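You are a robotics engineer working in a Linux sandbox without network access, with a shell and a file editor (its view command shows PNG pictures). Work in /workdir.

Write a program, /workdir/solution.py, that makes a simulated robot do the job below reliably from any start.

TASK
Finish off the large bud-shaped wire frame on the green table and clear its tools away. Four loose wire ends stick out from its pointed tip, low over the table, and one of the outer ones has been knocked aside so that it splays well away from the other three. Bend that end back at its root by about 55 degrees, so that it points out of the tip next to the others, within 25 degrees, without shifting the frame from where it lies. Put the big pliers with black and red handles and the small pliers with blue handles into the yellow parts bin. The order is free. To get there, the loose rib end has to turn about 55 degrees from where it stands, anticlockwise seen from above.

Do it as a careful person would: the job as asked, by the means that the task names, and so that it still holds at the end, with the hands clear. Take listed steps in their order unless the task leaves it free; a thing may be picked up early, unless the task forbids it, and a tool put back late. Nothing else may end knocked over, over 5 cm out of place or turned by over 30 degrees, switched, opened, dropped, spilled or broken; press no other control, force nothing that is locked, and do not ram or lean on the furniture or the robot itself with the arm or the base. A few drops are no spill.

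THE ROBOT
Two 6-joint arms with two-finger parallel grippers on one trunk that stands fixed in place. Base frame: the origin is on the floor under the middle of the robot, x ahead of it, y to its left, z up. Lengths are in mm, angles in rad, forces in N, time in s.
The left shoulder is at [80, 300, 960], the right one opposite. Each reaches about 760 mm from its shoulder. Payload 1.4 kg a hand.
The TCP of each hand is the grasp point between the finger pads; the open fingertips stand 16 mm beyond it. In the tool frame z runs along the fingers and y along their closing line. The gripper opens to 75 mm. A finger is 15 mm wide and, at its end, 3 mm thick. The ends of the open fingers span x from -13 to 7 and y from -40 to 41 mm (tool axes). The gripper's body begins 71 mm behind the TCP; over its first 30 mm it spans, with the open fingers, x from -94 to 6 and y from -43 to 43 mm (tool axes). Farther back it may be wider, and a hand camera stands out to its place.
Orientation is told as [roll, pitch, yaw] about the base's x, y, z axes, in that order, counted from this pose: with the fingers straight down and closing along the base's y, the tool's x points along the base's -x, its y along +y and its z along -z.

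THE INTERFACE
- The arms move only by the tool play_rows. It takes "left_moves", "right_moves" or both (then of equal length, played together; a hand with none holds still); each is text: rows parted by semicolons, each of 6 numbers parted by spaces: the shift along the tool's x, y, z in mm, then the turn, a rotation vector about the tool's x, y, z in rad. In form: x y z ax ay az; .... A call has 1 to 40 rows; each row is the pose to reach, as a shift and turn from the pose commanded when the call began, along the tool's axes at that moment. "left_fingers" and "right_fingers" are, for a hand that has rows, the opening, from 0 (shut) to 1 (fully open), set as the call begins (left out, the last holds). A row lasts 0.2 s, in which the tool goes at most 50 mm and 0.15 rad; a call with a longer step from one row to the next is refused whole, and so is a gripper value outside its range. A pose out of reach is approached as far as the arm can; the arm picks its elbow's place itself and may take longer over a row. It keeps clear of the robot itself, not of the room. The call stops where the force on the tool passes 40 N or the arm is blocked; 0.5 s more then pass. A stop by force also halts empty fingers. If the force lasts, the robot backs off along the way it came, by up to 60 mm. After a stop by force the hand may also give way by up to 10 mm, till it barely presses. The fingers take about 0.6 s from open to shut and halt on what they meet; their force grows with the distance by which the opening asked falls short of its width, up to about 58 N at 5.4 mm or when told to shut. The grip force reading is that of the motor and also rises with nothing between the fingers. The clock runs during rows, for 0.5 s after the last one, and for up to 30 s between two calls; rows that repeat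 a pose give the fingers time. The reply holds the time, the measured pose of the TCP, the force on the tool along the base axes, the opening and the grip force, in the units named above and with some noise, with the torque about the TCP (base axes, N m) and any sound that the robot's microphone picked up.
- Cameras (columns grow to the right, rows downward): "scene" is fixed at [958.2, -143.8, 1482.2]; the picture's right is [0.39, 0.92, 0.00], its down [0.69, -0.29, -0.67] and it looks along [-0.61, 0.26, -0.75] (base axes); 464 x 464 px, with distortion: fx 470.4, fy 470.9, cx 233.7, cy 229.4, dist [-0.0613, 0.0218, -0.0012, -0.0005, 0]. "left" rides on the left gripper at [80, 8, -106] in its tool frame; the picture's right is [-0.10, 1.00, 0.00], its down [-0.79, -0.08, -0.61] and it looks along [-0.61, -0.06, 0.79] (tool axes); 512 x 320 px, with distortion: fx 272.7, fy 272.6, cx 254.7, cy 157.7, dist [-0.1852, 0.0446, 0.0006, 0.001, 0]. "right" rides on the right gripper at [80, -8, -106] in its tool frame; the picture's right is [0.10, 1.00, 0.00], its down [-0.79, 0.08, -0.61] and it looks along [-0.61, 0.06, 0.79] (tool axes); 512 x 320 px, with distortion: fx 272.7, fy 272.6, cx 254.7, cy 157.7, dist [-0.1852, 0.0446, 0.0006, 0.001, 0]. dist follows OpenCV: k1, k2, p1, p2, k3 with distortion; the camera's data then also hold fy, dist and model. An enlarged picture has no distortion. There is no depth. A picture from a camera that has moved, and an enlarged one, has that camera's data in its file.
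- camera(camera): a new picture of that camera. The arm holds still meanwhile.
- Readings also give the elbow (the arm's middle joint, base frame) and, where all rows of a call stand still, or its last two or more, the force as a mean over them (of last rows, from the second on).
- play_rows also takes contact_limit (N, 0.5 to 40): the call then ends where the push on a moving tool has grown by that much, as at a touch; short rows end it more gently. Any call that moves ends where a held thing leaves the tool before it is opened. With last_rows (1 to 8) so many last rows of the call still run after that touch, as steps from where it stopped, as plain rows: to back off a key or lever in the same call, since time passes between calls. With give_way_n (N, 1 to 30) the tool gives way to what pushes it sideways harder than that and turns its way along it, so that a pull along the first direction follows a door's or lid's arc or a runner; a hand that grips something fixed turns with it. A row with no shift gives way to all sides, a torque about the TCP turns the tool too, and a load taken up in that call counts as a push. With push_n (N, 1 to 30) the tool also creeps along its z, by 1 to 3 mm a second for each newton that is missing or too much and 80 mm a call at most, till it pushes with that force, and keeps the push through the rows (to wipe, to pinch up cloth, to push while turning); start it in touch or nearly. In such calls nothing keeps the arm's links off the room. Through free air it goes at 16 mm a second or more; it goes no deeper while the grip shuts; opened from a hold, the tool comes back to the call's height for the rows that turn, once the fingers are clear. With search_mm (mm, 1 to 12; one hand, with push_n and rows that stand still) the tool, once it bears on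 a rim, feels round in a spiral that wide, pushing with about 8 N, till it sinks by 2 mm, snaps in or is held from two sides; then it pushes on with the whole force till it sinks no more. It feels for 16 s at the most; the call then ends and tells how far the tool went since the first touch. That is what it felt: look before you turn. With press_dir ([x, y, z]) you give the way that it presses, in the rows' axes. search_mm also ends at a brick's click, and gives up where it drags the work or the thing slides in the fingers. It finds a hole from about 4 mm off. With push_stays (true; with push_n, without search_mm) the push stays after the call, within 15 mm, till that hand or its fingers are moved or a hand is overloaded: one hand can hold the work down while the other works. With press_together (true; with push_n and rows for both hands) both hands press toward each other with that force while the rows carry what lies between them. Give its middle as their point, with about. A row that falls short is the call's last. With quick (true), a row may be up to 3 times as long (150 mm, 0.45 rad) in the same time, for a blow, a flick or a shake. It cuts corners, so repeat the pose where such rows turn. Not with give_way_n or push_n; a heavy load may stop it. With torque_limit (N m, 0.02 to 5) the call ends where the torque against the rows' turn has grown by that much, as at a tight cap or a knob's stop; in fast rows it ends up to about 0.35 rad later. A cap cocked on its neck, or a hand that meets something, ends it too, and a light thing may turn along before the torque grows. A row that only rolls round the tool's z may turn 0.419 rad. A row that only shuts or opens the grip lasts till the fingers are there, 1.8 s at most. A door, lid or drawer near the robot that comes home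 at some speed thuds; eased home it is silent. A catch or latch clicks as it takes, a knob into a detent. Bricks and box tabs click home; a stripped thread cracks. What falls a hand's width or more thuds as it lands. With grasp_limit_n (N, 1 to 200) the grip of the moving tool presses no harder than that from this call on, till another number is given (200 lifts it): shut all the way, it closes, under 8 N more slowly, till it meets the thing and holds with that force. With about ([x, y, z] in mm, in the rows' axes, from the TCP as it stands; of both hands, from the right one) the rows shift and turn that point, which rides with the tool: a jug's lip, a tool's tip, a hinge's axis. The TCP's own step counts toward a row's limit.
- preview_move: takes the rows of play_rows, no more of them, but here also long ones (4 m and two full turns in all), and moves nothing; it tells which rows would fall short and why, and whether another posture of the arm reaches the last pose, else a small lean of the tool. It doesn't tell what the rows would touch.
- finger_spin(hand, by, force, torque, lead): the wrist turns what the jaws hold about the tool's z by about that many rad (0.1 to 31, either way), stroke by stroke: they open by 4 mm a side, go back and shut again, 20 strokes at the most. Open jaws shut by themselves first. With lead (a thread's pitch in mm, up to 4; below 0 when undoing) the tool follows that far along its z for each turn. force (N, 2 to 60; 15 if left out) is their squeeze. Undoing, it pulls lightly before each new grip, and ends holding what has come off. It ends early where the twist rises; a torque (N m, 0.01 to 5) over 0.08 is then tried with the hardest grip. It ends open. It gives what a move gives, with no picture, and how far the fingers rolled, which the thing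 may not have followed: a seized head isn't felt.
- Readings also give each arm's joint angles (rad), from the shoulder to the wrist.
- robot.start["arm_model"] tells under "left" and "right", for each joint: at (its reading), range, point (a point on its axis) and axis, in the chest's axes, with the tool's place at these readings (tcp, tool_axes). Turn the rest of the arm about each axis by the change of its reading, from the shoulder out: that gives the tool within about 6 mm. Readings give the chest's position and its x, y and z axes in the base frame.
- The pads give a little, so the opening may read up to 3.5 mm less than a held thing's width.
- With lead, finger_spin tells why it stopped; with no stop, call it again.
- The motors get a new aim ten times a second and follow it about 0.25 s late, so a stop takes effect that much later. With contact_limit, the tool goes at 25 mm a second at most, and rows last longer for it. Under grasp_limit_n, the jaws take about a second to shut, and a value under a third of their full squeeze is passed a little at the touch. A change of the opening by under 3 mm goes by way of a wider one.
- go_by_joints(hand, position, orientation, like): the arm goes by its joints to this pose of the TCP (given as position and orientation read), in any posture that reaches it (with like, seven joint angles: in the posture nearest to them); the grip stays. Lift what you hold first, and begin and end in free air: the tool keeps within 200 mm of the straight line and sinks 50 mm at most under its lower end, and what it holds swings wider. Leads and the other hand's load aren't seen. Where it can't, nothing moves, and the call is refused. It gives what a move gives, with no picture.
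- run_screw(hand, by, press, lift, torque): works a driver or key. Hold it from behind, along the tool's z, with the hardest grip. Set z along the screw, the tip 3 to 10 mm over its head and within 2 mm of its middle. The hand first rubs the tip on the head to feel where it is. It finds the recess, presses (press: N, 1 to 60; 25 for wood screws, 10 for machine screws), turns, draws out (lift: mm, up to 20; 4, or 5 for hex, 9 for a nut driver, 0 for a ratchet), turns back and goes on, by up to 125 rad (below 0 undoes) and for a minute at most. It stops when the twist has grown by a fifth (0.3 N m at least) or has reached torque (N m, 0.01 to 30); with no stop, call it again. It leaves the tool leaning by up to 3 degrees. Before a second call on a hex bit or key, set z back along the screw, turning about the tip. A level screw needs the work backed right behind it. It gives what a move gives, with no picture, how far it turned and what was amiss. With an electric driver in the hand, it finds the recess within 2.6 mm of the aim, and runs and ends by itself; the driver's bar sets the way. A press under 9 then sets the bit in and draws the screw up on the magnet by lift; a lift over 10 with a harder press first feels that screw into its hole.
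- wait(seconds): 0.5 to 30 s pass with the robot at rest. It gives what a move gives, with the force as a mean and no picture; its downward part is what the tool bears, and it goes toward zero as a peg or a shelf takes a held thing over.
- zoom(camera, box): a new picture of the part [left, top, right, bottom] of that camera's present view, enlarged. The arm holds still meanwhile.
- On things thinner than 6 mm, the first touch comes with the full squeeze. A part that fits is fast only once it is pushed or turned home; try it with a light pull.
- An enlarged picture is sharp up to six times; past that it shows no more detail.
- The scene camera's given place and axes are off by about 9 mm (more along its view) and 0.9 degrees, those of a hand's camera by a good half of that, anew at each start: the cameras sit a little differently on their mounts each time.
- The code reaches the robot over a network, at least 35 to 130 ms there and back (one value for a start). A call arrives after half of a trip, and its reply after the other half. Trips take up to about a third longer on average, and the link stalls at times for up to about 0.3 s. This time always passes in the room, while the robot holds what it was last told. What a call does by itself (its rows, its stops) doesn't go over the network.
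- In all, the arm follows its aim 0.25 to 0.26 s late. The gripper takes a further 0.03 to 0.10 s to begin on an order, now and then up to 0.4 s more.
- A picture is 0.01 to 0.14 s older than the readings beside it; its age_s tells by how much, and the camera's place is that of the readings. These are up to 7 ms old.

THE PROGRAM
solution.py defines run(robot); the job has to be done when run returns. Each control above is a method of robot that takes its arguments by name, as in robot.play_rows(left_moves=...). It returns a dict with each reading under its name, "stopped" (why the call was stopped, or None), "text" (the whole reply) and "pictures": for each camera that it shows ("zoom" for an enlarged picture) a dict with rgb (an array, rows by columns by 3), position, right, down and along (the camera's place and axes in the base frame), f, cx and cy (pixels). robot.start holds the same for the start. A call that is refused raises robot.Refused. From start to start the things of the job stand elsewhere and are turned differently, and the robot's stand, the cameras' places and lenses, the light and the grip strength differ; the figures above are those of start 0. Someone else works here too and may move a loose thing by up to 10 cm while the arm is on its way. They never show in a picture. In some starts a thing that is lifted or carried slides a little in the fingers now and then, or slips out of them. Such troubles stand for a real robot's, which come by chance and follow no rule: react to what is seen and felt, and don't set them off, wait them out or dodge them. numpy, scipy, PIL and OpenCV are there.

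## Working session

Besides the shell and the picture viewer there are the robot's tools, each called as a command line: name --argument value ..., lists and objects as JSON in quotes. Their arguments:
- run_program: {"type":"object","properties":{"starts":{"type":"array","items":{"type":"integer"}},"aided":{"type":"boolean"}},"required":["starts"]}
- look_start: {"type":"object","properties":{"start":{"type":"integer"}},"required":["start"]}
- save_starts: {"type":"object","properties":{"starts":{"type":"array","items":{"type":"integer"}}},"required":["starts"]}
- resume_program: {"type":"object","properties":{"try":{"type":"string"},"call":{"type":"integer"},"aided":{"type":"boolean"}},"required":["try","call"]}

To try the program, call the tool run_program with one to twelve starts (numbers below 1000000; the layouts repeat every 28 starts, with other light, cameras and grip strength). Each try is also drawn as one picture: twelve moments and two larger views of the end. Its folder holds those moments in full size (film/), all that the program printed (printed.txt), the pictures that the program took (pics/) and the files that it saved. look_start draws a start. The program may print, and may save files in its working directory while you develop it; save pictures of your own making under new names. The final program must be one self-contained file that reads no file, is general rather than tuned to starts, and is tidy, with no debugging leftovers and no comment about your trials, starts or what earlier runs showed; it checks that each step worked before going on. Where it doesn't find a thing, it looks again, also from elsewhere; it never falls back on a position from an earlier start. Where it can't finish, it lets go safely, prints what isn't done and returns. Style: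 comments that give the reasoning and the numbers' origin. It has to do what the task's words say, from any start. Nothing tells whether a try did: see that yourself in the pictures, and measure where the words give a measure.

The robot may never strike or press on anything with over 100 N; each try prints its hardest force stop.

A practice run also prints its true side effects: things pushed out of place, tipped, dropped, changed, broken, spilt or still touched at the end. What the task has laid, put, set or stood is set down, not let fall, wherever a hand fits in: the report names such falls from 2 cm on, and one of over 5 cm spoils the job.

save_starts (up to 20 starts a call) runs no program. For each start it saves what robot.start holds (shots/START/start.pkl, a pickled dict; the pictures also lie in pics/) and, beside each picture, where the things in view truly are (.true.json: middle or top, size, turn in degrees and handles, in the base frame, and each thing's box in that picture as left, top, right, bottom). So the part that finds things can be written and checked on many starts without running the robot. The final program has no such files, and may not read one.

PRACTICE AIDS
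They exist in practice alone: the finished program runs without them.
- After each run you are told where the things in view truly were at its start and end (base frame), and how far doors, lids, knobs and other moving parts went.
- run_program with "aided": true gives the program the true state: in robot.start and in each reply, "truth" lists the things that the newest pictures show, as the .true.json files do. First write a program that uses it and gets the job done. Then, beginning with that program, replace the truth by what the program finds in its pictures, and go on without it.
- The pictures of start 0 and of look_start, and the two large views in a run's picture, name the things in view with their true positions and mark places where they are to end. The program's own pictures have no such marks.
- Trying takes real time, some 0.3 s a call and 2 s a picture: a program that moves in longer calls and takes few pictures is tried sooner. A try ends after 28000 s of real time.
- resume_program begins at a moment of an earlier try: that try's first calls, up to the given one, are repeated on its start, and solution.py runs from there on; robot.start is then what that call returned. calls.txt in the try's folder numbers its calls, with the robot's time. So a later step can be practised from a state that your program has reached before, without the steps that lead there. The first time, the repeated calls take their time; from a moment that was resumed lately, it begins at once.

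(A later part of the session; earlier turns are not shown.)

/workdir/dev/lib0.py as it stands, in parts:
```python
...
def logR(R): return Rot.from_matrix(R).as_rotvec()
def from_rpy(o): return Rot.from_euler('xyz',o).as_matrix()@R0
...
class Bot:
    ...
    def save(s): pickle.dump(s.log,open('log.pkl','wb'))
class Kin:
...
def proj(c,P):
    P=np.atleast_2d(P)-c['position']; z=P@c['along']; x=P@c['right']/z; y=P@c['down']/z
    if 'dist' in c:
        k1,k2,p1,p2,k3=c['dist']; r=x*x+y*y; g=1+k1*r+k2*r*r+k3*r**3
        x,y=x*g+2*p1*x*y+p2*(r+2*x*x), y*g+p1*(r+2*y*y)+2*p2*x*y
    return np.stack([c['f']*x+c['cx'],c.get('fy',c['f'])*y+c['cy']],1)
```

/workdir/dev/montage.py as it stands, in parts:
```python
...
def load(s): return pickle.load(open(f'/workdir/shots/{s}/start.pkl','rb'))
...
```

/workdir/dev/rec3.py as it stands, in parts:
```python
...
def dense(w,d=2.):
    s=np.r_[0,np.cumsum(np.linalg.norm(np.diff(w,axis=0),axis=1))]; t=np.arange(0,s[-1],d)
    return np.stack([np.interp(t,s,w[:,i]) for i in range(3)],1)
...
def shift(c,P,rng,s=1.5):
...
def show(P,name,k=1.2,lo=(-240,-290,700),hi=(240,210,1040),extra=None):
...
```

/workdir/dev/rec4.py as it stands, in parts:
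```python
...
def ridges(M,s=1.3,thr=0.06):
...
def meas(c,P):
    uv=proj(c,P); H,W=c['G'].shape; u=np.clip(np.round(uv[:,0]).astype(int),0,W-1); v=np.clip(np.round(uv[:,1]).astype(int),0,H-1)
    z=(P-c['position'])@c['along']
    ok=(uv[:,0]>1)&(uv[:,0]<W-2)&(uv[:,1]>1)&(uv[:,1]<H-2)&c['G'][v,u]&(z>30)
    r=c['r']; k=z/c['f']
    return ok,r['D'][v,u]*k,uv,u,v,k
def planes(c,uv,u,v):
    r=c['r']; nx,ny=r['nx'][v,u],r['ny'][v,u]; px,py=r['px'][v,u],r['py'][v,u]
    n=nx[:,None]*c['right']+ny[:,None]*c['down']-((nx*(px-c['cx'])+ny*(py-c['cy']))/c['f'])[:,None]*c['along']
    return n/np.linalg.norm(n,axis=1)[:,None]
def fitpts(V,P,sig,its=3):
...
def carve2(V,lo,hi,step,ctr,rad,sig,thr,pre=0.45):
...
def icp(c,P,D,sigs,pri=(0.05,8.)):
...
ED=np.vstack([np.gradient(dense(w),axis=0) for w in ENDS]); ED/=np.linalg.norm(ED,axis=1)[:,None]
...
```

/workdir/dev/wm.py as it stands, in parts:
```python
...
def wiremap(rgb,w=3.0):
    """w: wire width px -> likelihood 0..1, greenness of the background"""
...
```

run_program --starts '[4,11]' --aided true

```text
start 4: the program ran to its end; ended at 168 s after 129 calls; force stops 0; side effects: none; picture: runs/007_start4/film.png
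truly, at the start (base frame, mm): combination pliers middle [318.0, 185.0, 728.0], turned -86.0 degrees; scrap tray top [370.0, -88.0, 724.0], turned -180.0 degrees; small blue pliers middle [319.0, 415.0, 727.0], turned 83.0 degrees; pliers handle middle [343.0, 201.0, 728.0], turned to 1.0 degrees (shut 0.0, open 32.0); pliers handle middle [293.0, 408.0, 726.0], turned to 6.0 degrees (shut 0.0, open 32.0); parts bin middle [370.0, -88.0, 782.0], turned -180.0 degrees; thick wooden mandrel middle [460.0, 532.0, 780.0], turned -180.0 degrees; large wire frame middle [656.0, 136.0, 870.0], turned -180.0 degrees; upright wire end tip middle [611.0, 565.0, 879.0], turned to -0.0 degrees (shut 0.0, open 178.0); upright wire end middle middle [610.0, 567.0, 851.0], turned to -0.0 degrees (shut 0.0, open 178.0); loose rib end tip middle [597.0, -37.0, 782.0], turned to -0.0 degrees (shut 0.0, open 178.0); small started wire frame middle [590.0, 652.0, 770.0], turned 180.0 degrees; red lamp cord middle [98.0, -549.0, 1093.0]; long hooked wire end middle middle [817.0, 169.0, 955.0], turned to 0.0 degrees (shut 0.0, open 178.0); long hooked wire end tip middle [817.0, 167.0, 963.0], turned to 0.0 degrees (shut 0.0, open 178.0)
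truly, at the end (base frame, mm): combination pliers middle [318.0, 185.0, 728.0], turned -86.0 degrees; scrap tray top [370.0, -88.0, 724.0], turned -180.0 degrees; small blue pliers middle [319.0, 415.0, 727.0], turned 83.0 degrees; pliers handle middle [293.0, 408.0, 726.0], turned to 6.0 degrees (shut 0.0, open 32.0); red lamp cord middle [98.0, -549.0, 1093.0]; pliers handle middle [343.0, 201.0, 728.0], turned to 1.0 degrees (shut 0.0, open 32.0); parts bin middle [370.0, -88.0, 782.0], turned -180.0 degrees; thick wooden mandrel middle [460.0, 532.0, 780.0], turned -180.0 degrees
truly, parts that move: pliers handle turns from 0 (shut) to 32 (open) degrees: 1 at the start, 1 to 1 on the way, 1 at the end; pliers handle turns from 0 (shut) to 32 (open) degrees: 6 at the start, 6 to 6 on the way, 6 at the end; upright wire end tip turns from 0 (shut) to 178 (open) degrees: -0 at the start, -0 to -0 on the way, -0 at the end; upright wire end middle turns from 0 (shut) to 178 (open) degrees: -0 at the start, -0 to -0 on the way, -0 at the end; loose rib end tip turns from 0 (shut) to 178 (open) degrees: -0 at the start, -0 to -0 on the way, -0 at the end; long hooked wire end middle turns from 0 (shut) to 178 (open) degrees: 0 at the start, 0 to 0 on the way, 0 at the end; long hooked wire end tip turns from 0 (shut) to 178 (open) degrees: 0 at the start, 0 to 0 on the way, 0 at the end; raised wire end middle turns from 0 (shut) to 178 (open) degrees: 0 at the start, 0 to 0 on the way, 0 at the end
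left 16 447
right 22 395

start 11: the program ran to its end; ended at 173 s after 129 calls; force stops 0; side effects: none; picture: runs/007_start11/film.png
truly, at the start (base frame, mm): combination pliers middle [428.0, 262.0, 728.0], turned -102.0 degrees; scrap tray top [420.0, -39.0, 724.0], turned -180.0 degrees; small blue pliers middle [404.0, 520.0, 727.0], turned 120.0 degrees; pliers handle middle [456.0, 270.0, 728.0], turned to 1.0 degrees (shut 0.0, open 32.0); raised wire end middle middle [596.0, 242.0, 977.0], turned to 0.0 degrees (shut 0.0, open 178.0); raised wire end tip middle [615.0, 257.0, 987.0], turned to -0.0 degrees (shut 0.0, open 178.0); pliers handle middle [387.0, 499.0, 726.0], turned to 6.0 degrees (shut 0.0, open 32.0); parts bin middle [420.0, -39.0, 782.0], turned -180.0 degrees; thick wooden mandrel middle [510.0, 581.0, 780.0], turned -180.0 degrees; large wire frame middle [706.0, 184.0, 870.0], turned -180.0 degrees; red lamp cord middle [148.0, -499.0, 1093.0]; upright wire end tip middle [661.0, 614.0, 879.0], turned to -0.0 degrees (shut 0.0, open 178.0); upright wire end middle middle [660.0, 616.0, 851.0], turned to -0.0 degrees (shut 0.0, open 178.0); loose rib end tip middle [707.0, -60.0, 752.0], turned to -0.0 degrees (shut 0.0, open 178.0); loose rib end middle middle [709.0, -23.0, 756.0], turned to -0.0 degrees (shut 0.0, open 178.0)
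truly, at the end (base frame, mm): combination pliers middle [428.0, 262.0, 728.0], turned -102.0 degrees; scrap tray top [420.0, -39.0, 724.0], turned -180.0 degrees; small blue pliers middle [404.0, 520.0, 727.0], turned 120.0 degrees; red lamp cord middle [148.0, -499.0, 1093.0]; pliers handle middle [456.0, 270.0, 728.0], turned to 1.0 degrees (shut 0.0, open 32.0); pliers handle middle [387.0, 499.0, 726.0], turned to 6.0 degrees (shut 0.0, open 32.0); raised wire end middle [581.0, 234.0, 966.0], turned to -0.0 degrees (shut 0.0, open 178.0); raised wire end middle middle [596.0, 242.0, 977.0], turned to 0.0 degrees (shut 0.0, open 178.0); straight wire end tip middle [594.0, 352.0, 869.0], turned to -0.0 degrees (shut 0.0, open 178.0); raised wire end tip middle [615.0, 257.0, 987.0], turned to -0.0 degrees (shut 0.0, open 178.0); parts bin middle [420.0, -39.0, 782.0], turned -180.0 degrees; thick wooden mandrel middle [510.0, 581.0, 780.0], turned -180.0 degrees
truly, parts that move: pliers handle turns from 0 (shut) to 32 (open) degrees: 1 at the start, 1 to 1 on the way, 1 at the end; raised wire end middle turns from 0 (shut) to 178 (open) degrees: 0 at the start, 0 to 0 on the way, 0 at the end; raised wire end tip turns from 0 (shut) to 178 (open) degrees: -0 at the start, -0 to -0 on the way, -0 at the end; pliers handle turns from 0 (shut) to 32 (open) degrees: 6 at the start, 6 to 6 on the way, 6 at the end; upright wire end tip turns from 0 (shut) to 178 (open) degrees: -0 at the start, -0 to -0 on the way, -0 at the end; upright wire end middle turns from 0 (shut) to 178 (open) degrees: -0 at the start, -0 to -0 on the way, -0 at the end; loose rib end tip turns from 0 (shut) to 178 (open) degrees: -0 at the start, -0 to -0 on the way, -0 at the end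; loose rib end middle turns from 0 (shut) to 178 (open) degrees: -0 at the start, -0 to -0 on the way, -0 at the end
left 16 292
right 22 329
```

```bash
cd /workdir; cat > dev/handshape.py <<'E'
import sys; sys.path.insert(0,'/workdir/dev')
from lib0 import *
L=pickle.load(open('/workdir/runs/007_start4/log.pkl','rb')); last={}; ims=[]
for r in L:
    last={**last,**r}
    z=r.get('pictures',{}).get('zoom')
    if z is None or z['rgb'].shape[0]!=464: continue
    p=np.array(last['left_position']); R=from_rpy(last['left_orientation'])
    im=cv2.resize(((z['rgb']/255.)**0.55*255).astype(np.uint8),None,fx=1.7,fy=1.7,interpolation=cv2.INTER_CUBIC)
    side=abs(R[:,1]@z['along'])>0.6
    for a in range(-120,121,20):
        for zz in range(-280,21,20):
            P=R@([a,0,zz] if side else [0,a,zz])+p; u,v=proj(z,P)[0]*1.7
            cv2.circle(im,(int(u),int(v)),3 if a==0 or zz%100==0 else 1,(255,0,0) if a>=0 else (0,0,255),-1)
    ims.append(im[:,130:660])
print(len(ims))
cv2.imwrite('/workdir/viz/a.png',np.hstack(ims[:4])[...,::-1])
E
python3 dev/handshape.py
```

```text
4
```

View /workdir/viz/a.png

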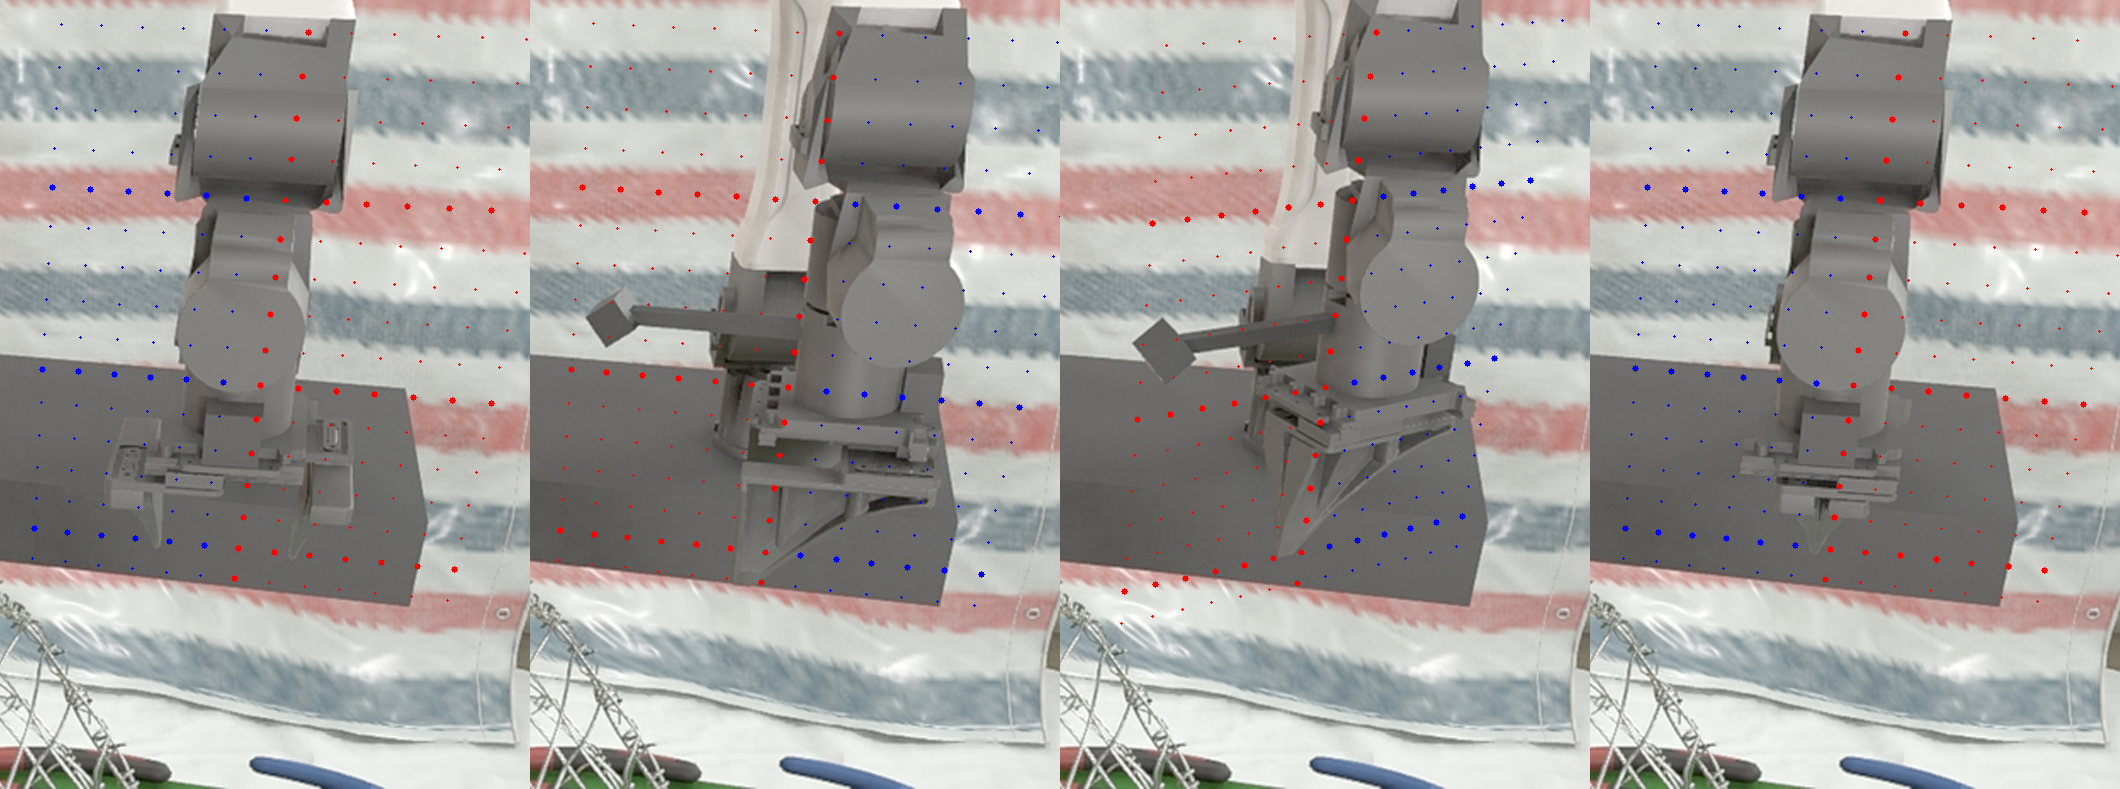

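```bash
cd /workdir; cat > dev/rec7.py <<'E'
import sys; sys.path.insert(0,'/workdir/dev')
from rec4 import *
FC={4:(656,136),11:(706,184)}
X=np.load('/workdir/dev/P2.npy'); P=np.vstack([X[:,:3],E]); D=np.vstack([X[:,3:],ED])
out=[]
for s in FC:
    L=pickle.load(open(f'/workdir/runs/007_start{s}/log.pkl','rb')); C=np.r_[FC[s],0.]; last={}; h=None
    for r in L:
        last={**last,**r}; pic=r.get('pictures',{})
        if len(pic)==1 and list(pic)[0] in('left','right'): h=list(pic)[0]
        z=pic.get('zoom')
        if z is None or z['rgb'].shape[0]!=320: continue
        c=dict(z); c['position']=z['position']-C
        uv=proj(c,P); vis=(uv[:,0]>-100)&(uv[:,0]<612)&(uv[:,1]>-100)&(uv[:,1]<420)&((P-c['position'])@c['along']>50)
        Pv,Dv=P[vis],D[vis]; dist=np.percentile(np.linalg.norm(Pv-c['position'],axis=1),30)
        c['M'],c['G']=wiremap(z['rgb'],2.0*z['f']/dist); c['G']&=cv2.blur(z['rgb'][...,1].astype(float)-z['rgb'][...,0],(9,9))>15; c['M']*=c['G']; c['r']=ridges(c['M'],1.2,0.04); c['s']=s; c['h']=h
        res=[]; ax=Pv.mean(0)-c['position']; ax/=np.linalg.norm(ax)
        for roll in(-4,-2,0,2,4):
          for near in (1,0):
            sel=np.linalg.norm(Pv-c['position'],axis=1)<(dist*1.2 if near else 1e4)
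            c2,a,b,d=shift(adj(c,np.r_[np.radians(roll)*ax,0,0,0]),Pv[sel][::2],90,2.5)
            c2,sc=icp(c2,Pv,Dv,[4]*4+[2.5]*5+[1.5]*4+[1]*4,(0.05,10)); res.append((sc,c2))
        sc,c2=max(res,key=lambda x:x[0]); B=lambda c:np.array([c['right'],c['down'],c['along']]).T
        Re=B(c2)@B(c).T; p=np.array(last[h+'_position'])-C; R=from_rpy(last[h+'_orientation'])
        dt=c2['position']+Re@(p-c['position'])-p
        c2.update(sc=sc,read=dict(pos=c['position'],B=B(c)),q=np.array(last[h+'_joint angles'])[[0,1,3,4,5,6]],p=p,R=R,C=C,Re=Re,dt=dt)
        out.append(c2)
        print(s,h[0],'%.2f'%sc,'base',np.round(np.degrees(logR(Re)),1),'tool',np.round(np.degrees(R.T@logR(Re)),1),'tcp',np.round(dt).astype(int),'q',np.round(c2['q'],1))
pickle.dump(out,open('/workdir/dev/handviews7.pkl','wb'))
E
time python3 dev/rec7.py
```

```text
4 l 0.43 base [ 1.9 -0.2 -0.6] tool [-1.7 -0.2  1.1] tcp [  5   1 -10] q [ 0.2 -0.   1.7  1.2  1.6  0.2]
4 l 0.39 base [ 2.  -1.  -0.5] tool [-2.   0.1  1.2] tcp [  9   1 -11] q [ 0.6 -0.   1.7  1.1  1.6  0.1]
4 l 0.42 base [ 2.5 -0.6 -0.9] tool [-1.9  1.3  1.4] tcp [  6  -4 -11] q [ 0.3  0.   1.7  1.2  1.3 -0.3]
4 l 0.33 base [ 2.9 -0.2  0.2] tool [-2.6  0.7  1.1] tcp [ 3 -3 -5] q [ 0.3 -0.   1.6  1.   1.4  0.1]
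4 l 0.40 base [ 2.  -0.6 -0.2] tool [-1.7  0.4  1.2] tcp [  9   0 -10] q [ 0.4 -0.4  2.   1.   1.5 -0. ]
4 l 0.45 base [ 1.4 -0.4  0.1] tool [-0.5 -1.   0.9] tcp [  8  -4 -14] q [ 0.  -0.3  2.6  0.1  1.   1.2]
4 l 0.44 base [ 2.4 -0.6 -0.1] tool [-1.6  1.3  1.4] tcp [ 6 -2 -5] q [ 0.5 -0.1  1.7  1.   1.9 -0.6]
4 l 0.26 base [ 2.8 -1.1 -0.4] tool [-2.7  0.5  1.4] tcp [-1 -1  4] q [0.9 0.  1.5 1.4 1.8 0.3]
4 l 0.40 base [ 2.6  0.1 -0.6] tool [0.5 2.2 1.4] tcp [ 3 -8 -8] q [-0.   0.4  1.   1.4  1.2 -1.5]
4 l 0.43 base [ 2.6 -1.4  0.2] tool [-0.1  2.5  1.6] tcp [ 5 -6 -8] q [ 0.6 -0.2  1.8  1.   1.8 -1.5]
4 l 0.45 base [ 1.9 -0.6 -0. ] tool [-1.5 -0.1  1.4] tcp [  9  -3 -12] q [ 0.2 -0.5  2.5  0.4  1.1  0.4]
4 l 0.43 base [ 2.4 -0.7 -0.6] tool [-1.6  1.7  1.1] tcp [  8  -3 -12] q [ 0.3 -0.1  1.8  1.2  1.3 -0.6]
4 l 0.45 base [ 1.8  0.4 -0.9] tool [-1.4  0.7  1.3] tcp [  5  -4 -13] q [-0.3 -0.   1.8  1.   1.1 -0.1]
4 l 0.47 base [ 2.3 -0.5 -0.4] tool [-1.7  1.3  1.1] tcp [ 6  0 -5] q [ 0.5  0.1  1.8  1.   1.6 -0.3]
4 l 0.41 base [ 1.9 -0.6 -0.3] tool [-1.6 -0.1  1.1] tcp [10  1 -6] q [ 0.6 -0.2  1.9  1.   2.   0.2]
4 l 0.43 base [ 2.3 -0.5 -0.5] tool [-1.7  0.9  1.5] tcp [ 7 -2 -9] q [ 0.3 -0.1  1.8  1.1  1.6 -0.3]
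4 r 0.40 base [-2.2 -0.9  0.8] tool [ 1.3  0.9 -2. ] tcp [  8   2 -10] q [ 0.1 -0.2  1.7  1.1  1.3 -0.6]
4 r 0.54 base [-2.5 -1.   0.7] tool [ 1.7  0.9 -2. ] tcp [ 8  3 -9] q [ 0.4  0.   1.6  1.   1.4 -0.3]
4 r 0.44 base [-2.7 -1.3  0.2] tool [ 2.  -0.6 -2.1] tcp [  9   3 -15] q [ 0.4 -0.2  1.8  0.8  1.1  0.7]
4 r 0.45 base [-2.3 -1.4  0.5] tool [ 0.9  1.1 -2.3] tcp [11  6 -6] q [ 0.4 -0.1  2.3  0.1  1.2 -0.6]
4 r 0.47 base [-1.8 -0.8  1.8] tool [ 0.9  0.9 -2.4] tcp [ 10   5 -11] q [ 0.4 -0.4  1.9  1.2  1.6 -0.9]
4 r 0.47 base [-2.8  0.2  1.4] tool [ 1.6 -1.  -2.5] tcp [  9  -4 -11] q [ 0.6 -0.   2.   0.7  1.8  1.2]
4 r 0.42 base [-1.9 -1.3  1.3] tool [ 0.1  1.  -2.4] tcp [ 7  4 -7] q [ 0.4 -0.1  2.   0.6  1.4 -1.4]
4 r 0.55 base [-2.1 -0.1  1.6] tool [ 1.4 -0.3 -2.2] tcp [  2  -2 -11] q [0.2 0.3 1.8 0.6 1.3 0.9]
4 r 0.49 base [-2.1 -0.6  1.6] tool [ 1.3  1.2 -2. ] tcp [ 8  2 -9] q [ 0.4  0.5  1.1  1.4  1.6 -0.6]
4 r 0.36 base [-2.  -1.5  1.4] tool [ 0.4  1.5 -2.4] tcp [ 6  4 -8] q [ 0.7 -0.2  1.6  1.3  1.7 -1.4]
4 r 0.50 base [-2.4  0.   1. ] tool [ 1.   0.7 -2.3] tcp [10  1 -9] q [ 0.1 -0.4  2.   0.9  1.5 -0.3]
4 r 0.54 base [-2.5  0.3  0.7] tool [ 1.1  0.9 -2.2] tcp [ 9  0 -6] q [ 0.2 -0.   1.8  0.7  1.8 -0.4]
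4 r 0.40 base [-2.1 -1.8  1.2] tool [ 0.2  1.8 -2.5] tcp [ 6  5 -8] q [ 0.8 -0.2  2.1  0.7  1.7 -1.5]
4 r 0.57 base [-2.6  0.1  1.3] tool [ 1.1  1.1 -2.5] tcp [ 7  5 -8] q [ 0.2  0.8  0.4  1.4  1.6 -0.4]
4 r 0.57 base [-2.6 -0.9  0.9] tool [ 1.   1.4 -2.4] tcp [10  5 -7] q [ 0.6 -0.2  1.9  0.8  1.8 -0.8]
4 r 0.46 base [-2.6 -1.   1. ] tool [ 1.4  0.8 -2.5] tcp [10  2 -9] q [ 0.4  0.   1.9  0.6  1.4 -0.3]
4 r 0.53 base [-2.3 -0.8  0.7] tool [ 0.6  1.  -2.2] tcp [ 9  6 -7] q [ 0.1 -0.4  2.2  0.6  1.4 -1. ]
4 r 0.43 base [-2.3  0.1  1.1] tool [ 1.1  0.6 -2.2] tcp [ 9  0 -8] q [ 0.1 -0.4  1.8  1.1  1.6 -0.1]
4 r 0.42 base [-2.6 -1.8  1. ] tool [ 2.1  1.1 -2.4] tcp [ 10   0 -10] q [ 0.8  0.1  1.7  0.8  1.5 -0.2]
4 r 0.48 base [-3.  -1.2  1.1] tool [ 2.3 -0.3 -2.5] tcp [  8   3 -15] q [0.5 0.1 1.5 1.  1.4 0.6]
4 r 0.50 base [-2.  -0.7  1.9] tool [-0.   1.  -2.6] tcp [ 5  7 -8] q [ 0.5  0.2  1.3  1.1  1.7 -1.6]
4 r 0.39 base [-2.4 -1.6  0.7] tool [ 1.4  1.  -2.4] tcp [ 9  5 -9] q [ 0.4 -0.4  2.   0.8  1.3 -0.4]
11 l 0.36 base [ 0.2 -1.9  0.1] tool [-0.1 -1.9 -0.2] tcp [ 1 -7 -3] q [-0.5 -0.2  1.6  1.2  1.5 -0.4]
11 l 0.43 base [ 0.  -2.  -0.2] tool [-1.5 -1.3  0.5] tcp [-5  0 -2] q [ 0.3 -0.2  2.5  0.1  1.6 -0.7]
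11 l 0.39 base [ 0.  -1.7  0.2] tool [-1.1 -1.3  0.4] tcp [ 0 -4 -2] q [ 0.3  0.   1.7  1.2  1.3 -0.3]
11 l 0.38 base [ 0.1 -1.5  0.5] tool [-0.6 -1.4  0.1] tcp [ 0 -4 -3] q [ 0.3 -0.   1.6  1.   1.4  0.1]
11 l 0.37 base [-0.1 -1.7  0.6] tool [-0.8 -1.6 -0.1] tcp [ 0 -6 -4] q [ 0.4 -0.4  2.   1.   1.5 -0. ]
11 l 0.37 base [ 0.2 -1.3  0.1] tool [ 1.  -0.9  0.1] tcp [ 6 -6 -1] q [-0.1 -0.4  2.   1.1  1.4  0.9]
11 l 0.36 base [-0.3 -1.4  0.2] tool [-0.8 -1.2 -0.5] tcp [-1 -3 -4] q [ 0.7 -0.   2.   0.7  2.  -0.1]
11 l 0.39 base [ 0.2 -1.3  0.1] tool [ 0.5 -1.2  0.4] tcp [ 1 -7  2] q [-0.1 -0.1  2.4  0.2  1.3  0.5]
11 l 0.38 base [-0.4 -2.  -0.2] tool [-1.5 -1.4 -0.1] tcp [-4 -2 -6] q [ 0.4 -0.2  1.7  1.   1.9 -0.7]
11 l 0.43 base [-0.  -2.   0.1] tool [-1.4 -1.3  0.6] tcp [-2 -3 -2] q [-0.2  0.2  1.4  1.3  1.2 -1.1]
11 l 0.37 base [-0.1 -1.7  0.2] tool [-0.9 -1.4 -0.1] tcp [-1 -5 -8] q [0.9 0.  1.5 1.4 1.8 0.3]
11 l 0.44 base [-0.  -1.1 -0. ] tool [ 1.  -0.1  0.3] tcp [ 5 -3  3] q [-0.1 -0.3  2.5  0.3  1.2  1.4]
11 l 0.40 base [-0.3 -1.8  0.3] tool [-1.2 -1.3 -0.5] tcp [-1 -6 -6] q [ 0.7 -0.3  2.   1.   1.9 -0.2]
11 l 0.45 base [ 0.2 -1.3  0. ] tool [ 0.8 -1.   0.2] tcp [ 4 -6  0] q [ 0.1 -0.1  2.   0.8  1.5  0.9]
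11 l 0.37 base [ 0.4 -2.1  0. ] tool [-0.1 -2.1  0.2] tcp [ 1 -7 -3] q [-0.3 -0.1  1.7  1.2  1.4 -0.1]
11 l 0.41 base [-0.2 -1.6  0.2] tool [-1.  -1.2 -0.5] tcp [-1 -4 -6] q [ 0.7  0.2  1.7  0.9  1.9 -0.1]
11 r 0.43 base [ 2.2 -2.2 -2.6] tool [ 2.6 -2.8  1.5] tcp [-4  3 11] q [ 0.5  0.3  2.   0.1  1.3 -0.4]
11 r 0.50 base [ 0.6 -2.8 -2.9] tool [ 0.8 -3.9  1.2] tcp [-3  4  8] q [0.2 0.5 0.9 1.3 1.2 0.2]
11 r 0.55 base [ 1.9 -3.7 -2.8] tool [ 2.1 -3.2  3.2] tcp [-2  8  9] q [ 0.5  0.5  1.2  1.1  1.7 -0.3]
11 r 0.36 base [ 1.3 -2.4 -3.2] tool [-3.2 -2.7  0.9] tcp [-3  0  6] q [ 0.4 -0.4  2.1  0.7  1.1  1.4]
11 r 0.45 base [ 2.7 -3.2 -3.1] tool [ 2.3 -3.9  2.7] tcp [-4  7  8] q [ 0.6  0.1  2.1  0.4  1.5 -0.2]
11 r 0.43 base [ 0.  -3.2 -2.7] tool [ 1.2 -3.7  1.5] tcp [-3  0  7] q [-0.3  0.2  1.6  0.9  1.2 -0.1]
11 r 0.41 base [ 1.4 -2.6 -2.6] tool [ 3.4 -1.4  1.1] tcp [-6  4 12] q [ 0.3  0.6  1.2  0.7  1.2 -0.8]
11 r 0.53 base [ 2.3 -2.6 -2.8] tool [ 1.3 -3.7  2.1] tcp [-4  4 11] q [ 0.5  0.3  1.6  0.5  1.4 -0. ]
11 r 0.40 base [ 1.5 -2.9 -2.6] tool [ 1.6 -3.8  1. ] tcp [-3  4  7] q [ 0.2 -0.5  2.2  0.6  1.1 -0.1]
11 r 0.40 base [ 1.  -3.  -2.9] tool [ 1.7 -3.8  1.2] tcp [-2  3  6] q [ 0.3  0.4  1.   1.2  1.2 -0. ]
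11 r 0.44 base [ 1.  -4.3 -2.7] tool [-0.3 -4.5  2.5] tcp [-1  6  7] q [ 0.3 -0.1  1.7  1.1  1.6  0.3]
11 r 0.50 base [ 2.8 -3.5 -2.9] tool [ 3.6 -1.2  3.7] tcp [-5 14  4] q [ 0.8  0.   1.7  1.1  1.9 -0.8]
11 r 0.36 base [ 1.1 -3.3 -2.7] tool [ 3.1 -2.6  1.7] tcp [-5  5  8] q [ 0.2 -0.2  1.7  1.1  1.3 -0.6]
11 r 0.44 base [ 1.7 -3.  -2.8] tool [ 2.2 -3.3  2. ] tcp [-3  5 10] q [ 0.4  0.   1.6  1.   1.4 -0.3]
11 r 0.36 base [ 1.7 -1.9 -3. ] tool [-0.9 -3.6  1.4] tcp [-2  1 13] q [ 0.4 -0.2  1.8  0.8  1.1  0.7]
11 r 0.36 base [ 1.8 -2.7 -2.5] tool [3.7 0.6 1.7] tcp [-8  2 10] q [ 0.4 -0.1  2.   0.6  1.4 -1.4]
11 r 0.47 base [ 2.7 -3.9 -2.5] tool [ 3.1 -2.   3.9] tcp [-7 10  8] q [ 0.6  0.6  0.9  1.2  2.  -0.7]
11 r 0.51 base [ 0.6 -3.4 -3.1] tool [-2.2 -3.7  1.9] tcp [-1  2  7] q [0.2 0.3 1.8 0.6 1.3 0.9]
11 r 0.43 base [ 1.6 -3.5 -3. ] tool [ 1.  -4.3  2.1] tcp [-2  5  9] q [0.5 0.4 1.3 0.9 1.5 0.1]
11 r 0.53 base [ 1.9 -2.8 -2.5] tool [ 3.7 -0.1  2.1] tcp [-6  7 10] q [ 0.4 -0.   2.2  0.3  1.5 -1.3]
11 r 0.40 base [ 1.5 -3.9 -2.6] tool [ 1.9 -3.7  2.6] tcp [-2  5  8] q [ 0.1 -0.4  2.   0.9  1.5 -0.3]
11 r 0.36 base [ 2.7 -2.6 -2.6] tool [3.7 0.2 2.8] tcp [-10   4  11] q [ 0.7  0.2  1.6  0.7  1.7 -1.3]
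real	0m22.197s
user	0m21.907s
sys	0m0.528s
```

```bash
cd /workdir; cat > dev/errfit.py <<'E'
import sys; sys.path.insert(0,'/workdir/dev')
from lib0 import *
from scipy.optimize import least_squares
H=pickle.load(open('/workdir/dev/handviews7.pkl','rb'))
for s in(4,11):
  st=pickle.load(open(f'/workdir/runs/007_start{s}/log.pkl','rb'))[0]
  for h in('left','right'):
    K=Kin(st,h); A=[c for c in H if c['s']==s and c['h']==h and c['sc']>0.3]
    fk=[K.fk(c['q']) for c in A]
    print(s,h,'fk vs read',np.round(np.max([np.linalg.norm(f[0]-c['p']-c['C']) for f,c in zip(fk,A)]),1))
    for name,pri in(('joints+cam',[.03]*6+[.006]*3+[3]*3+[1e-6]*3),('+base shift',[.03]*6+[.006]*3+[3]*3+[8]*3),('+toolshift',[.03]*6+[.006]*3+[8]*3+[8]*3)):
        pri=np.array(pri)
        def res(x):
            r=[]
            for c,f in zip(A,fk):
                w=f[3].T@x[:6]+c['R']@x[6:9]; cp=c['read']['pos']+c['C']
                dp=(np.cross(f[3],cp-f[2])).T@x[:6]+c['R']@x[9:12]+x[12:15]
                r+=[(w-logR(c['Re']))*200,dp-(c['position']-c['read']['pos'])]
            return np.r_[np.concatenate(r),x/pri]
        f=least_squares(res,np.zeros(15),x_scale=pri); r=f.fun[:-15].reshape(-1,6)
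        print('  ',name,'dq',np.round(np.degrees(f.x[:6]),1),'cam',np.round(np.degrees(f.x[6:9]),1),np.round(f.x[9:12]),'base',np.round(f.x[12:]),'rms deg',np.round(np.degrees(r[:,:3].std(0)/200),2),'mm',np.round(np.sqrt((r[:,3:]**2).mean(0)),1))
E
python3 dev/errfit.py
cat > dev/rec8.py <<'E'
import sys; sys.path.insert(0,'/workdir/dev')
from rec4 import *
V,H=pickle.load(open('/workdir/dev/allviews.pkl','rb')); H7=[c for c in pickle.load(open('/workdir/dev/handviews7.pkl','rb')) if c['sc']>.3]
A=V+H+H7
for c in A: c.pop('rgb',None)
P,D,q=carve2(A,lo,hi,2.0,TIP,400,1.0,0.34,0.33)
o=[fitpts(A,P[i:i+5000],1.0,1) for i in range(0,len(P),5000)]; _,_,q,n,e=[np.concatenate(x) for x in zip(*o)]
np.save('/workdir/dev/P3.npy',np.c_[P,D,q,n,e]); print(len(P))
E
time python3 dev/rec8.py
```

```text
4 left fk vs read 1.0
   joints+cam dq [ 1.2 -0.3  0.5 -0.3  2.5 -0.3] cam [ 0.2  0.4 -0. ] [-5.  2. 10.] base [ 0. -0. -0.] rms deg [0.3  0.22 0.19] mm [1.7 1.2 2.1]
   +base shift dq [ 0.6 -1.   0.4  0.6  2.1 -0.7] cam [ 0.1  0.4 -0. ] [-4.  2.  5.] base [ 5. -5. -7.] rms deg [0.28 0.16 0.19] mm [1.2 1.1 1.9]
   +toolshift dq [ 0.6 -1.   0.4  0.6  2.1 -0.7] cam [0.1 0.4 0. ] [-4.  2.  6.] base [ 5. -5. -7.] rms deg [0.28 0.16 0.19] mm [1.2 1.  1.9]
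4 right fk vs read 0.7
   joints+cam dq [ 0.6  0.4  0.1 -0.1  1.5 -1.8] cam [ 0.5  0.1 -0.1] [-3. -1. 10.] base [ 0.  0. -0.] rms deg [0.29 0.18 0.22] mm [1.7 2.  1.7]
   +base shift dq [ 0.4 -0.3  0.2  0.6  1.4 -2. ] cam [ 0.5  0.  -0. ] [-3. -1.  5.] base [ 5.  4. -6.] rms deg [0.29 0.16 0.21] mm [1.4 1.6 1.3]
   +toolshift dq [ 0.4 -0.4  0.2  0.6  1.4 -1.9] cam [ 0.5  0.  -0.1] [-3. -1.  6.] base [ 5.  4. -6.] rms deg [0.29 0.16 0.21] mm [1.4 1.6 1.3]
11 left fk vs read 0.8
   joints+cam dq [-0.1 -0.8  1.4 -2.1 -0.1  0.1] cam [-0.5 -0.1  0.2] [ 2. -6.  1.] base [ 0. -0. -0.] rms deg [0.42 0.19 0.19] mm [1.1 1.2 1.3]
   +base shift dq [-0.4 -0.9  1.2 -1.9 -0.2 -0.2] cam [-0.5 -0.1  0.2] [ 2. -6. -0.] base [ 1. -2. -2.] rms deg [0.42 0.21 0.19] mm [0.8 1.1 1.4]
   +toolshift dq [-0.4 -0.9  1.3 -1.9 -0.2 -0.3] cam [-0.5 -0.1  0. ] [ 2. -7. -0.] base [ 1. -2. -2.] rms deg [0.42 0.21 0.19] mm [0.8 1.1 1.4]
11 right fk vs read 0.7
   joints+cam dq [ 1.5 -2.1  3.1 -4.5  2.3  3.7] cam [-0.2 -0.6  0. ] [ 1.  0. -7.] base [-0.  0. -0.] rms deg [0.32 0.34 0.14] mm [2.5 3.2 2.7]
   +base shift dq [-0.1 -0.9  0.5 -3.3  1.4  2.4] cam [-0.1 -0.4  0.1] [-2.  0. -5.] base [-12.   5.  -5.] rms deg [0.25 0.19 0.14] mm [1.1 1.6 1.7]
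   +toolshift dq [-0.1 -0.9  0.5 -3.3  1.4  2.4] cam [-0.1 -0.3  0.1] [-2.  0. -5.] base [-12.   6.  -5.] rms deg [0.25 0.19 0.14] mm [1.2 1.5 1.7]
186253
real	7m2.471s
user	6m55.581s
sys	0m7.007s
```

```bash
cd /workdir; cat > dev/rec9.py <<'E'
import sys; sys.path.insert(0,'/workdir/dev')
from rec4 import *
def chains(P,D,n=5):
    from scipy.sparse import coo_matrix; from scipy.sparse.csgraph import connected_components
    t=cKDTree(P); pr=t.query_pairs(6.5,output_type='ndarray'); d=P[pr[:,0]]-P[pr[:,1]]; d/=np.linalg.norm(d,axis=1)[:,None]+1e-9
    g=(np.abs((d*D[pr[:,0]]).sum(1))>.93)&(np.abs((d*D[pr[:,1]]).sum(1))>.93); pr=pr[g]
    _,lab=connected_components(coo_matrix((np.ones(len(pr)),pr.T),shape=(len(P),)*2),directed=False)
    return np.bincount(lab)[lab]>=n
if __name__=='__main__':
  X=np.load('/workdir/dev/P3.npy'); q,n,e=X[:,6:].T
  z=(q*(n+2)-0.25*n-2.5)/np.sqrt(n+1)
  k=(z>1.0)&(e>0.12*q*n); Y=X[k]; Y=Y[chains(Y[:,:3],Y[:,3:6],4)]; print(k.sum(),len(Y))
  np.save('/workdir/dev/P4.npy',Y)
  show(Y[:,:3],'/workdir/viz/a.png',extra=E)
E
python3 dev/rec9.py
```

```text
16656 14166
```

View /workdir/viz/a.png

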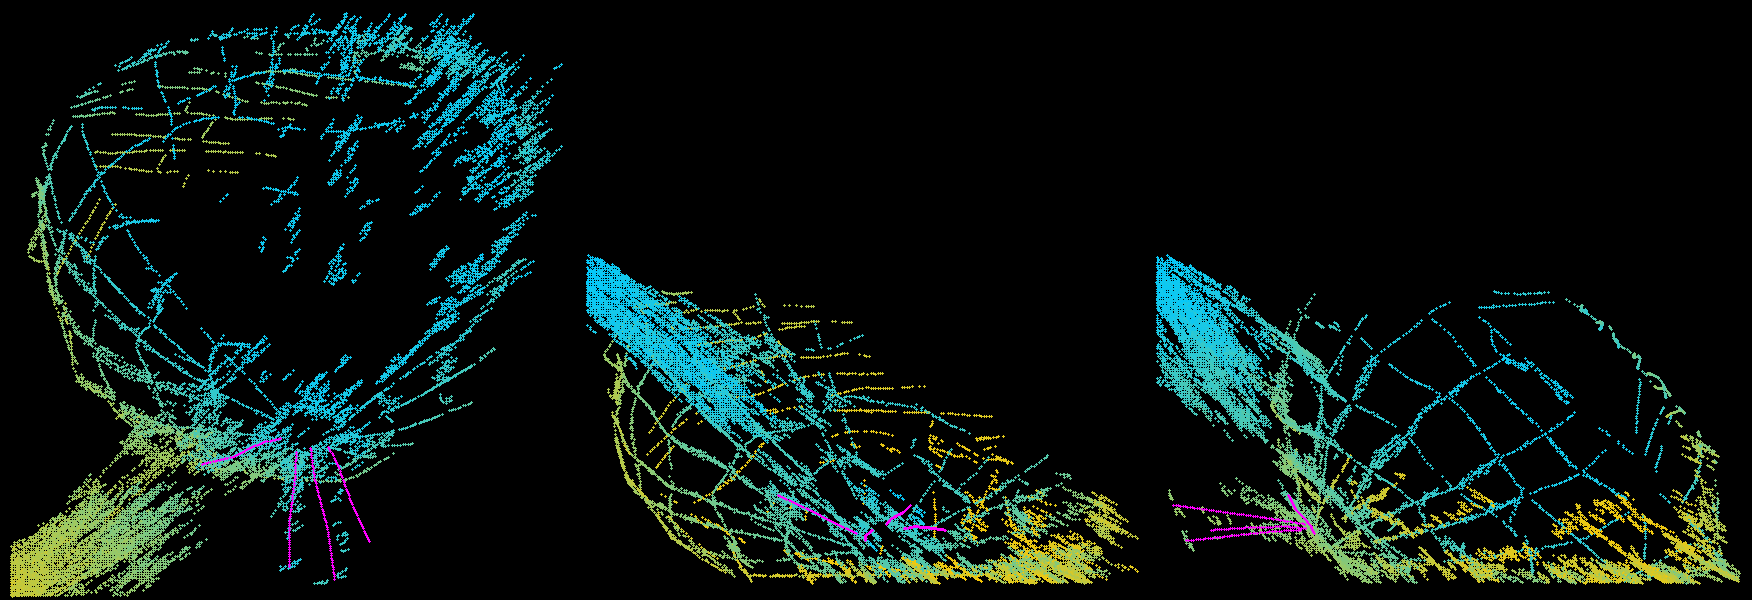

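```bash
cd /workdir; cat > dev/rec10.py <<'E'
import sys; sys.path.insert(0,'/workdir/dev')
from rec9 import *
V,H=pickle.load(open('/workdir/dev/allviews.pkl','rb')); H7=[c for c in pickle.load(open('/workdir/dev/handviews7.pkl','rb')) if c['sc']>.3]
G=[V,H+[c for c in H7 if c['h']=='right'],[c for c in H7 if c['h']=='left']]
X=np.vstack([np.load('/workdir/dev/P3.npy')[:,:6],np.load('/workdir/dev/P2.npy'),np.load('/workdir/dev/P1.npy')[:,:6]]); P,D=X[:,:3],X[:,3:6]
Q=[];N=[]
for A in G:
    s=np.zeros(len(P)); n=np.zeros(len(P))
    for c in A:
        ok,d,uv,u,v,k=meas(c,P); nn=planes(c,uv,u,v); rs=np.einsum('ij,ij->i',P-c['position'],nn)
        s+=ok*np.exp(-np.maximum(np.abs(rs),d-.7*k)**2/2)*np.exp(-np.einsum('ij,ij->i',nn,D)**2/2/.15**2); n+=ok
    Q.append(s);N.append(n)
np.savez('/workdir/dev/votes.npz',P=P,D=D,Q=Q,N=N)
E
python3 dev/rec10.py; cat > dev/rec11.py <<'E'
import sys; sys.path.insert(0,'/workdir/dev')
from rec9 import *
Z=np.load('/workdir/dev/votes.npz'); P,D,Q,N=Z['P'],Z['D'],Z['Q'],Z['N']
cap=np.array([10,5,5])[:,None]; n=np.minimum(N,cap); f=Q/np.maximum(N,1)
ev=(n*(f-0.3)).sum(0)
k=(ev>3.0)&(((f>0.2)|(N<4)).all(0))&(Q[0]>1.8)
P,D,ev=P[k],D[k],ev[k]
t=cKDTree(P); dead=np.zeros(len(P),bool); keep=[]
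for i in np.argsort(-ev):
    if not dead[i]: keep.append(i); dead[t.query_ball_point(P[i],1.8)]=True
P,D,ev=P[keep],D[keep],ev[keep]; c=chains(P,D,5); P,D,ev=P[c],D[c],ev[c]; print(len(P))
np.save('/workdir/dev/P5.npy',np.c_[P,D,ev]); show(P,'/workdir/viz/a.png',extra=E)
E
python3 dev/rec11.py
```

```text
4484
```

View /workdir/viz/a.png

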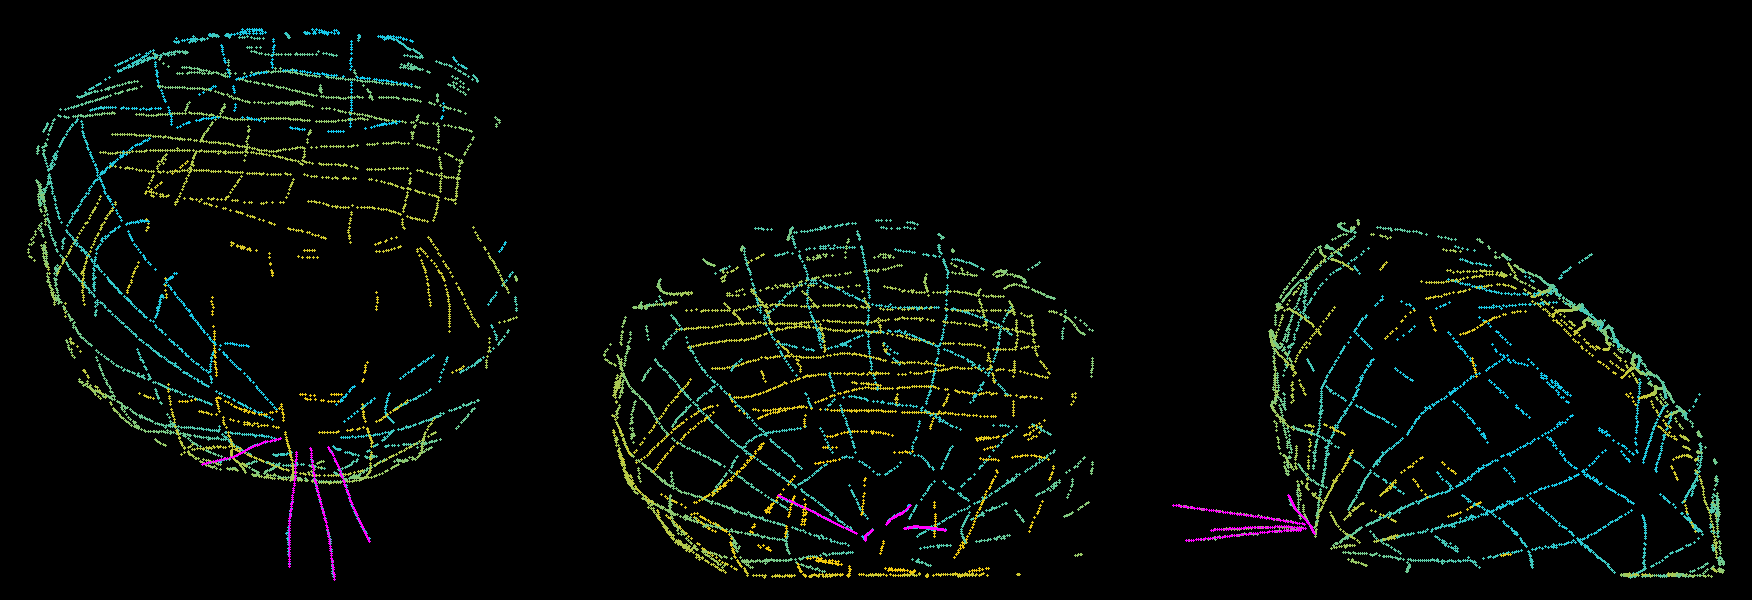

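```bash
cd /workdir; cat > dev/rec12.py <<'E'
import sys; sys.path.insert(0,'/workdir/dev')
from rec9 import *
from scipy.spatial import ConvexHull
X=np.load('/workdir/dev/P5.npy'); Y=np.load('/workdir/dev/P2.npy')
Y=Y[cKDTree(X[:,:3]).query(Y[:,:3])[0]>2.5]; X=np.vstack([X,np.c_[Y,np.full(len(Y),2.5)]])
X=X[cKDTree(E).query(X[:,:3])[0]>4]
P,D,ev=X[:,:3],X[:,3:6],X[:,6]; t=cKDTree(P); used=np.zeros(len(P),bool); lines=[]
for i0 in np.argsort(-ev):
    if used[i0]: continue
    halves=[]; mine={i0}
    for sg in(1,-1):
        i=i0; d=sg*D[i]; ch=[]
        while True:
            nb=np.array([j for j in t.query_ball_point(P[i],18) if not used[j] and j not in mine],int)
            if not len(nb): break
            v=P[nb]-P[i]; a=v@d; Dn=D[nb]*np.sign(D[nb]@d)[:,None]; m=(Dn+d); m/=np.linalg.norm(m,axis=1)[:,None]
            lat=np.linalg.norm(v-(v*m).sum(1)[:,None]*m,axis=1); ok=(a>1.2)&(lat<1.1+0.07*a)&(Dn@d>0.92)
            if not ok.any(): break
            k=np.argmin(np.where(ok,a+3*lat-0.3*ev[nb],1e9)); i=nb[k]; d=d*.5+Dn[k]*.5; d/=np.linalg.norm(d); ch.append(i); mine.add(i)
        halves.append(ch)
    ch=halves[1][::-1]+[i0]+halves[0]; used[ch]=True
    if len(ch)>=6:
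        for nb in t.query_ball_point(P[ch],2.2):
            nb=np.array(nb); used[nb[np.abs(D[nb]@D[ch[len(ch)//2]])>0.8]]=True
        Q=P[ch]; Q[1:-1]=(Q[:-2]+2*Q[1:-1]+Q[2:])/4; lines.append((Q,ev[ch].mean()))
def dp(Q,e):
    if len(Q)<3: return Q
    d=Q[-1]-Q[0]; d/=np.linalg.norm(d); r=np.linalg.norm(np.cross(Q-Q[0],d),axis=1); k=r.argmax()
    return Q[[0,-1]] if r[k]<e else np.vstack([dp(Q[:k+1],e)[:-1],dp(Q[k:],e)])
ln=lambda Q:np.linalg.norm(np.diff(Q,axis=0),axis=1).sum()
out=[]
for Q,e in lines:
    L=ln(Q); dist=np.linalg.norm(Q-TIP,axis=1).min()
    if L>(26 if dist<110 else 60) and e>2.9 or L>100: out.append(np.round(dp(Q,0.9)))
print(len(lines),len(out),sum(map(len,out)),sum(map(ln,out)))
pickle.dump(out,open('/workdir/dev/lines.pkl','wb'))
Pd=np.vstack([dense(w) for w in out]); show(Pd,'/workdir/viz/a.png',extra=E)
A=np.vstack([Q for Q,e in lines]); print(A.min(0),A.max(0)); np.save('/workdir/dev/Pall.npy',A)
E
python3 dev/rec12.py
```

```text
178 73 486 9178.239213008093
[-216.16997425 -191.23404357  720.32989134] [ 190.82280182  185.55512783 1017.09913958]
```

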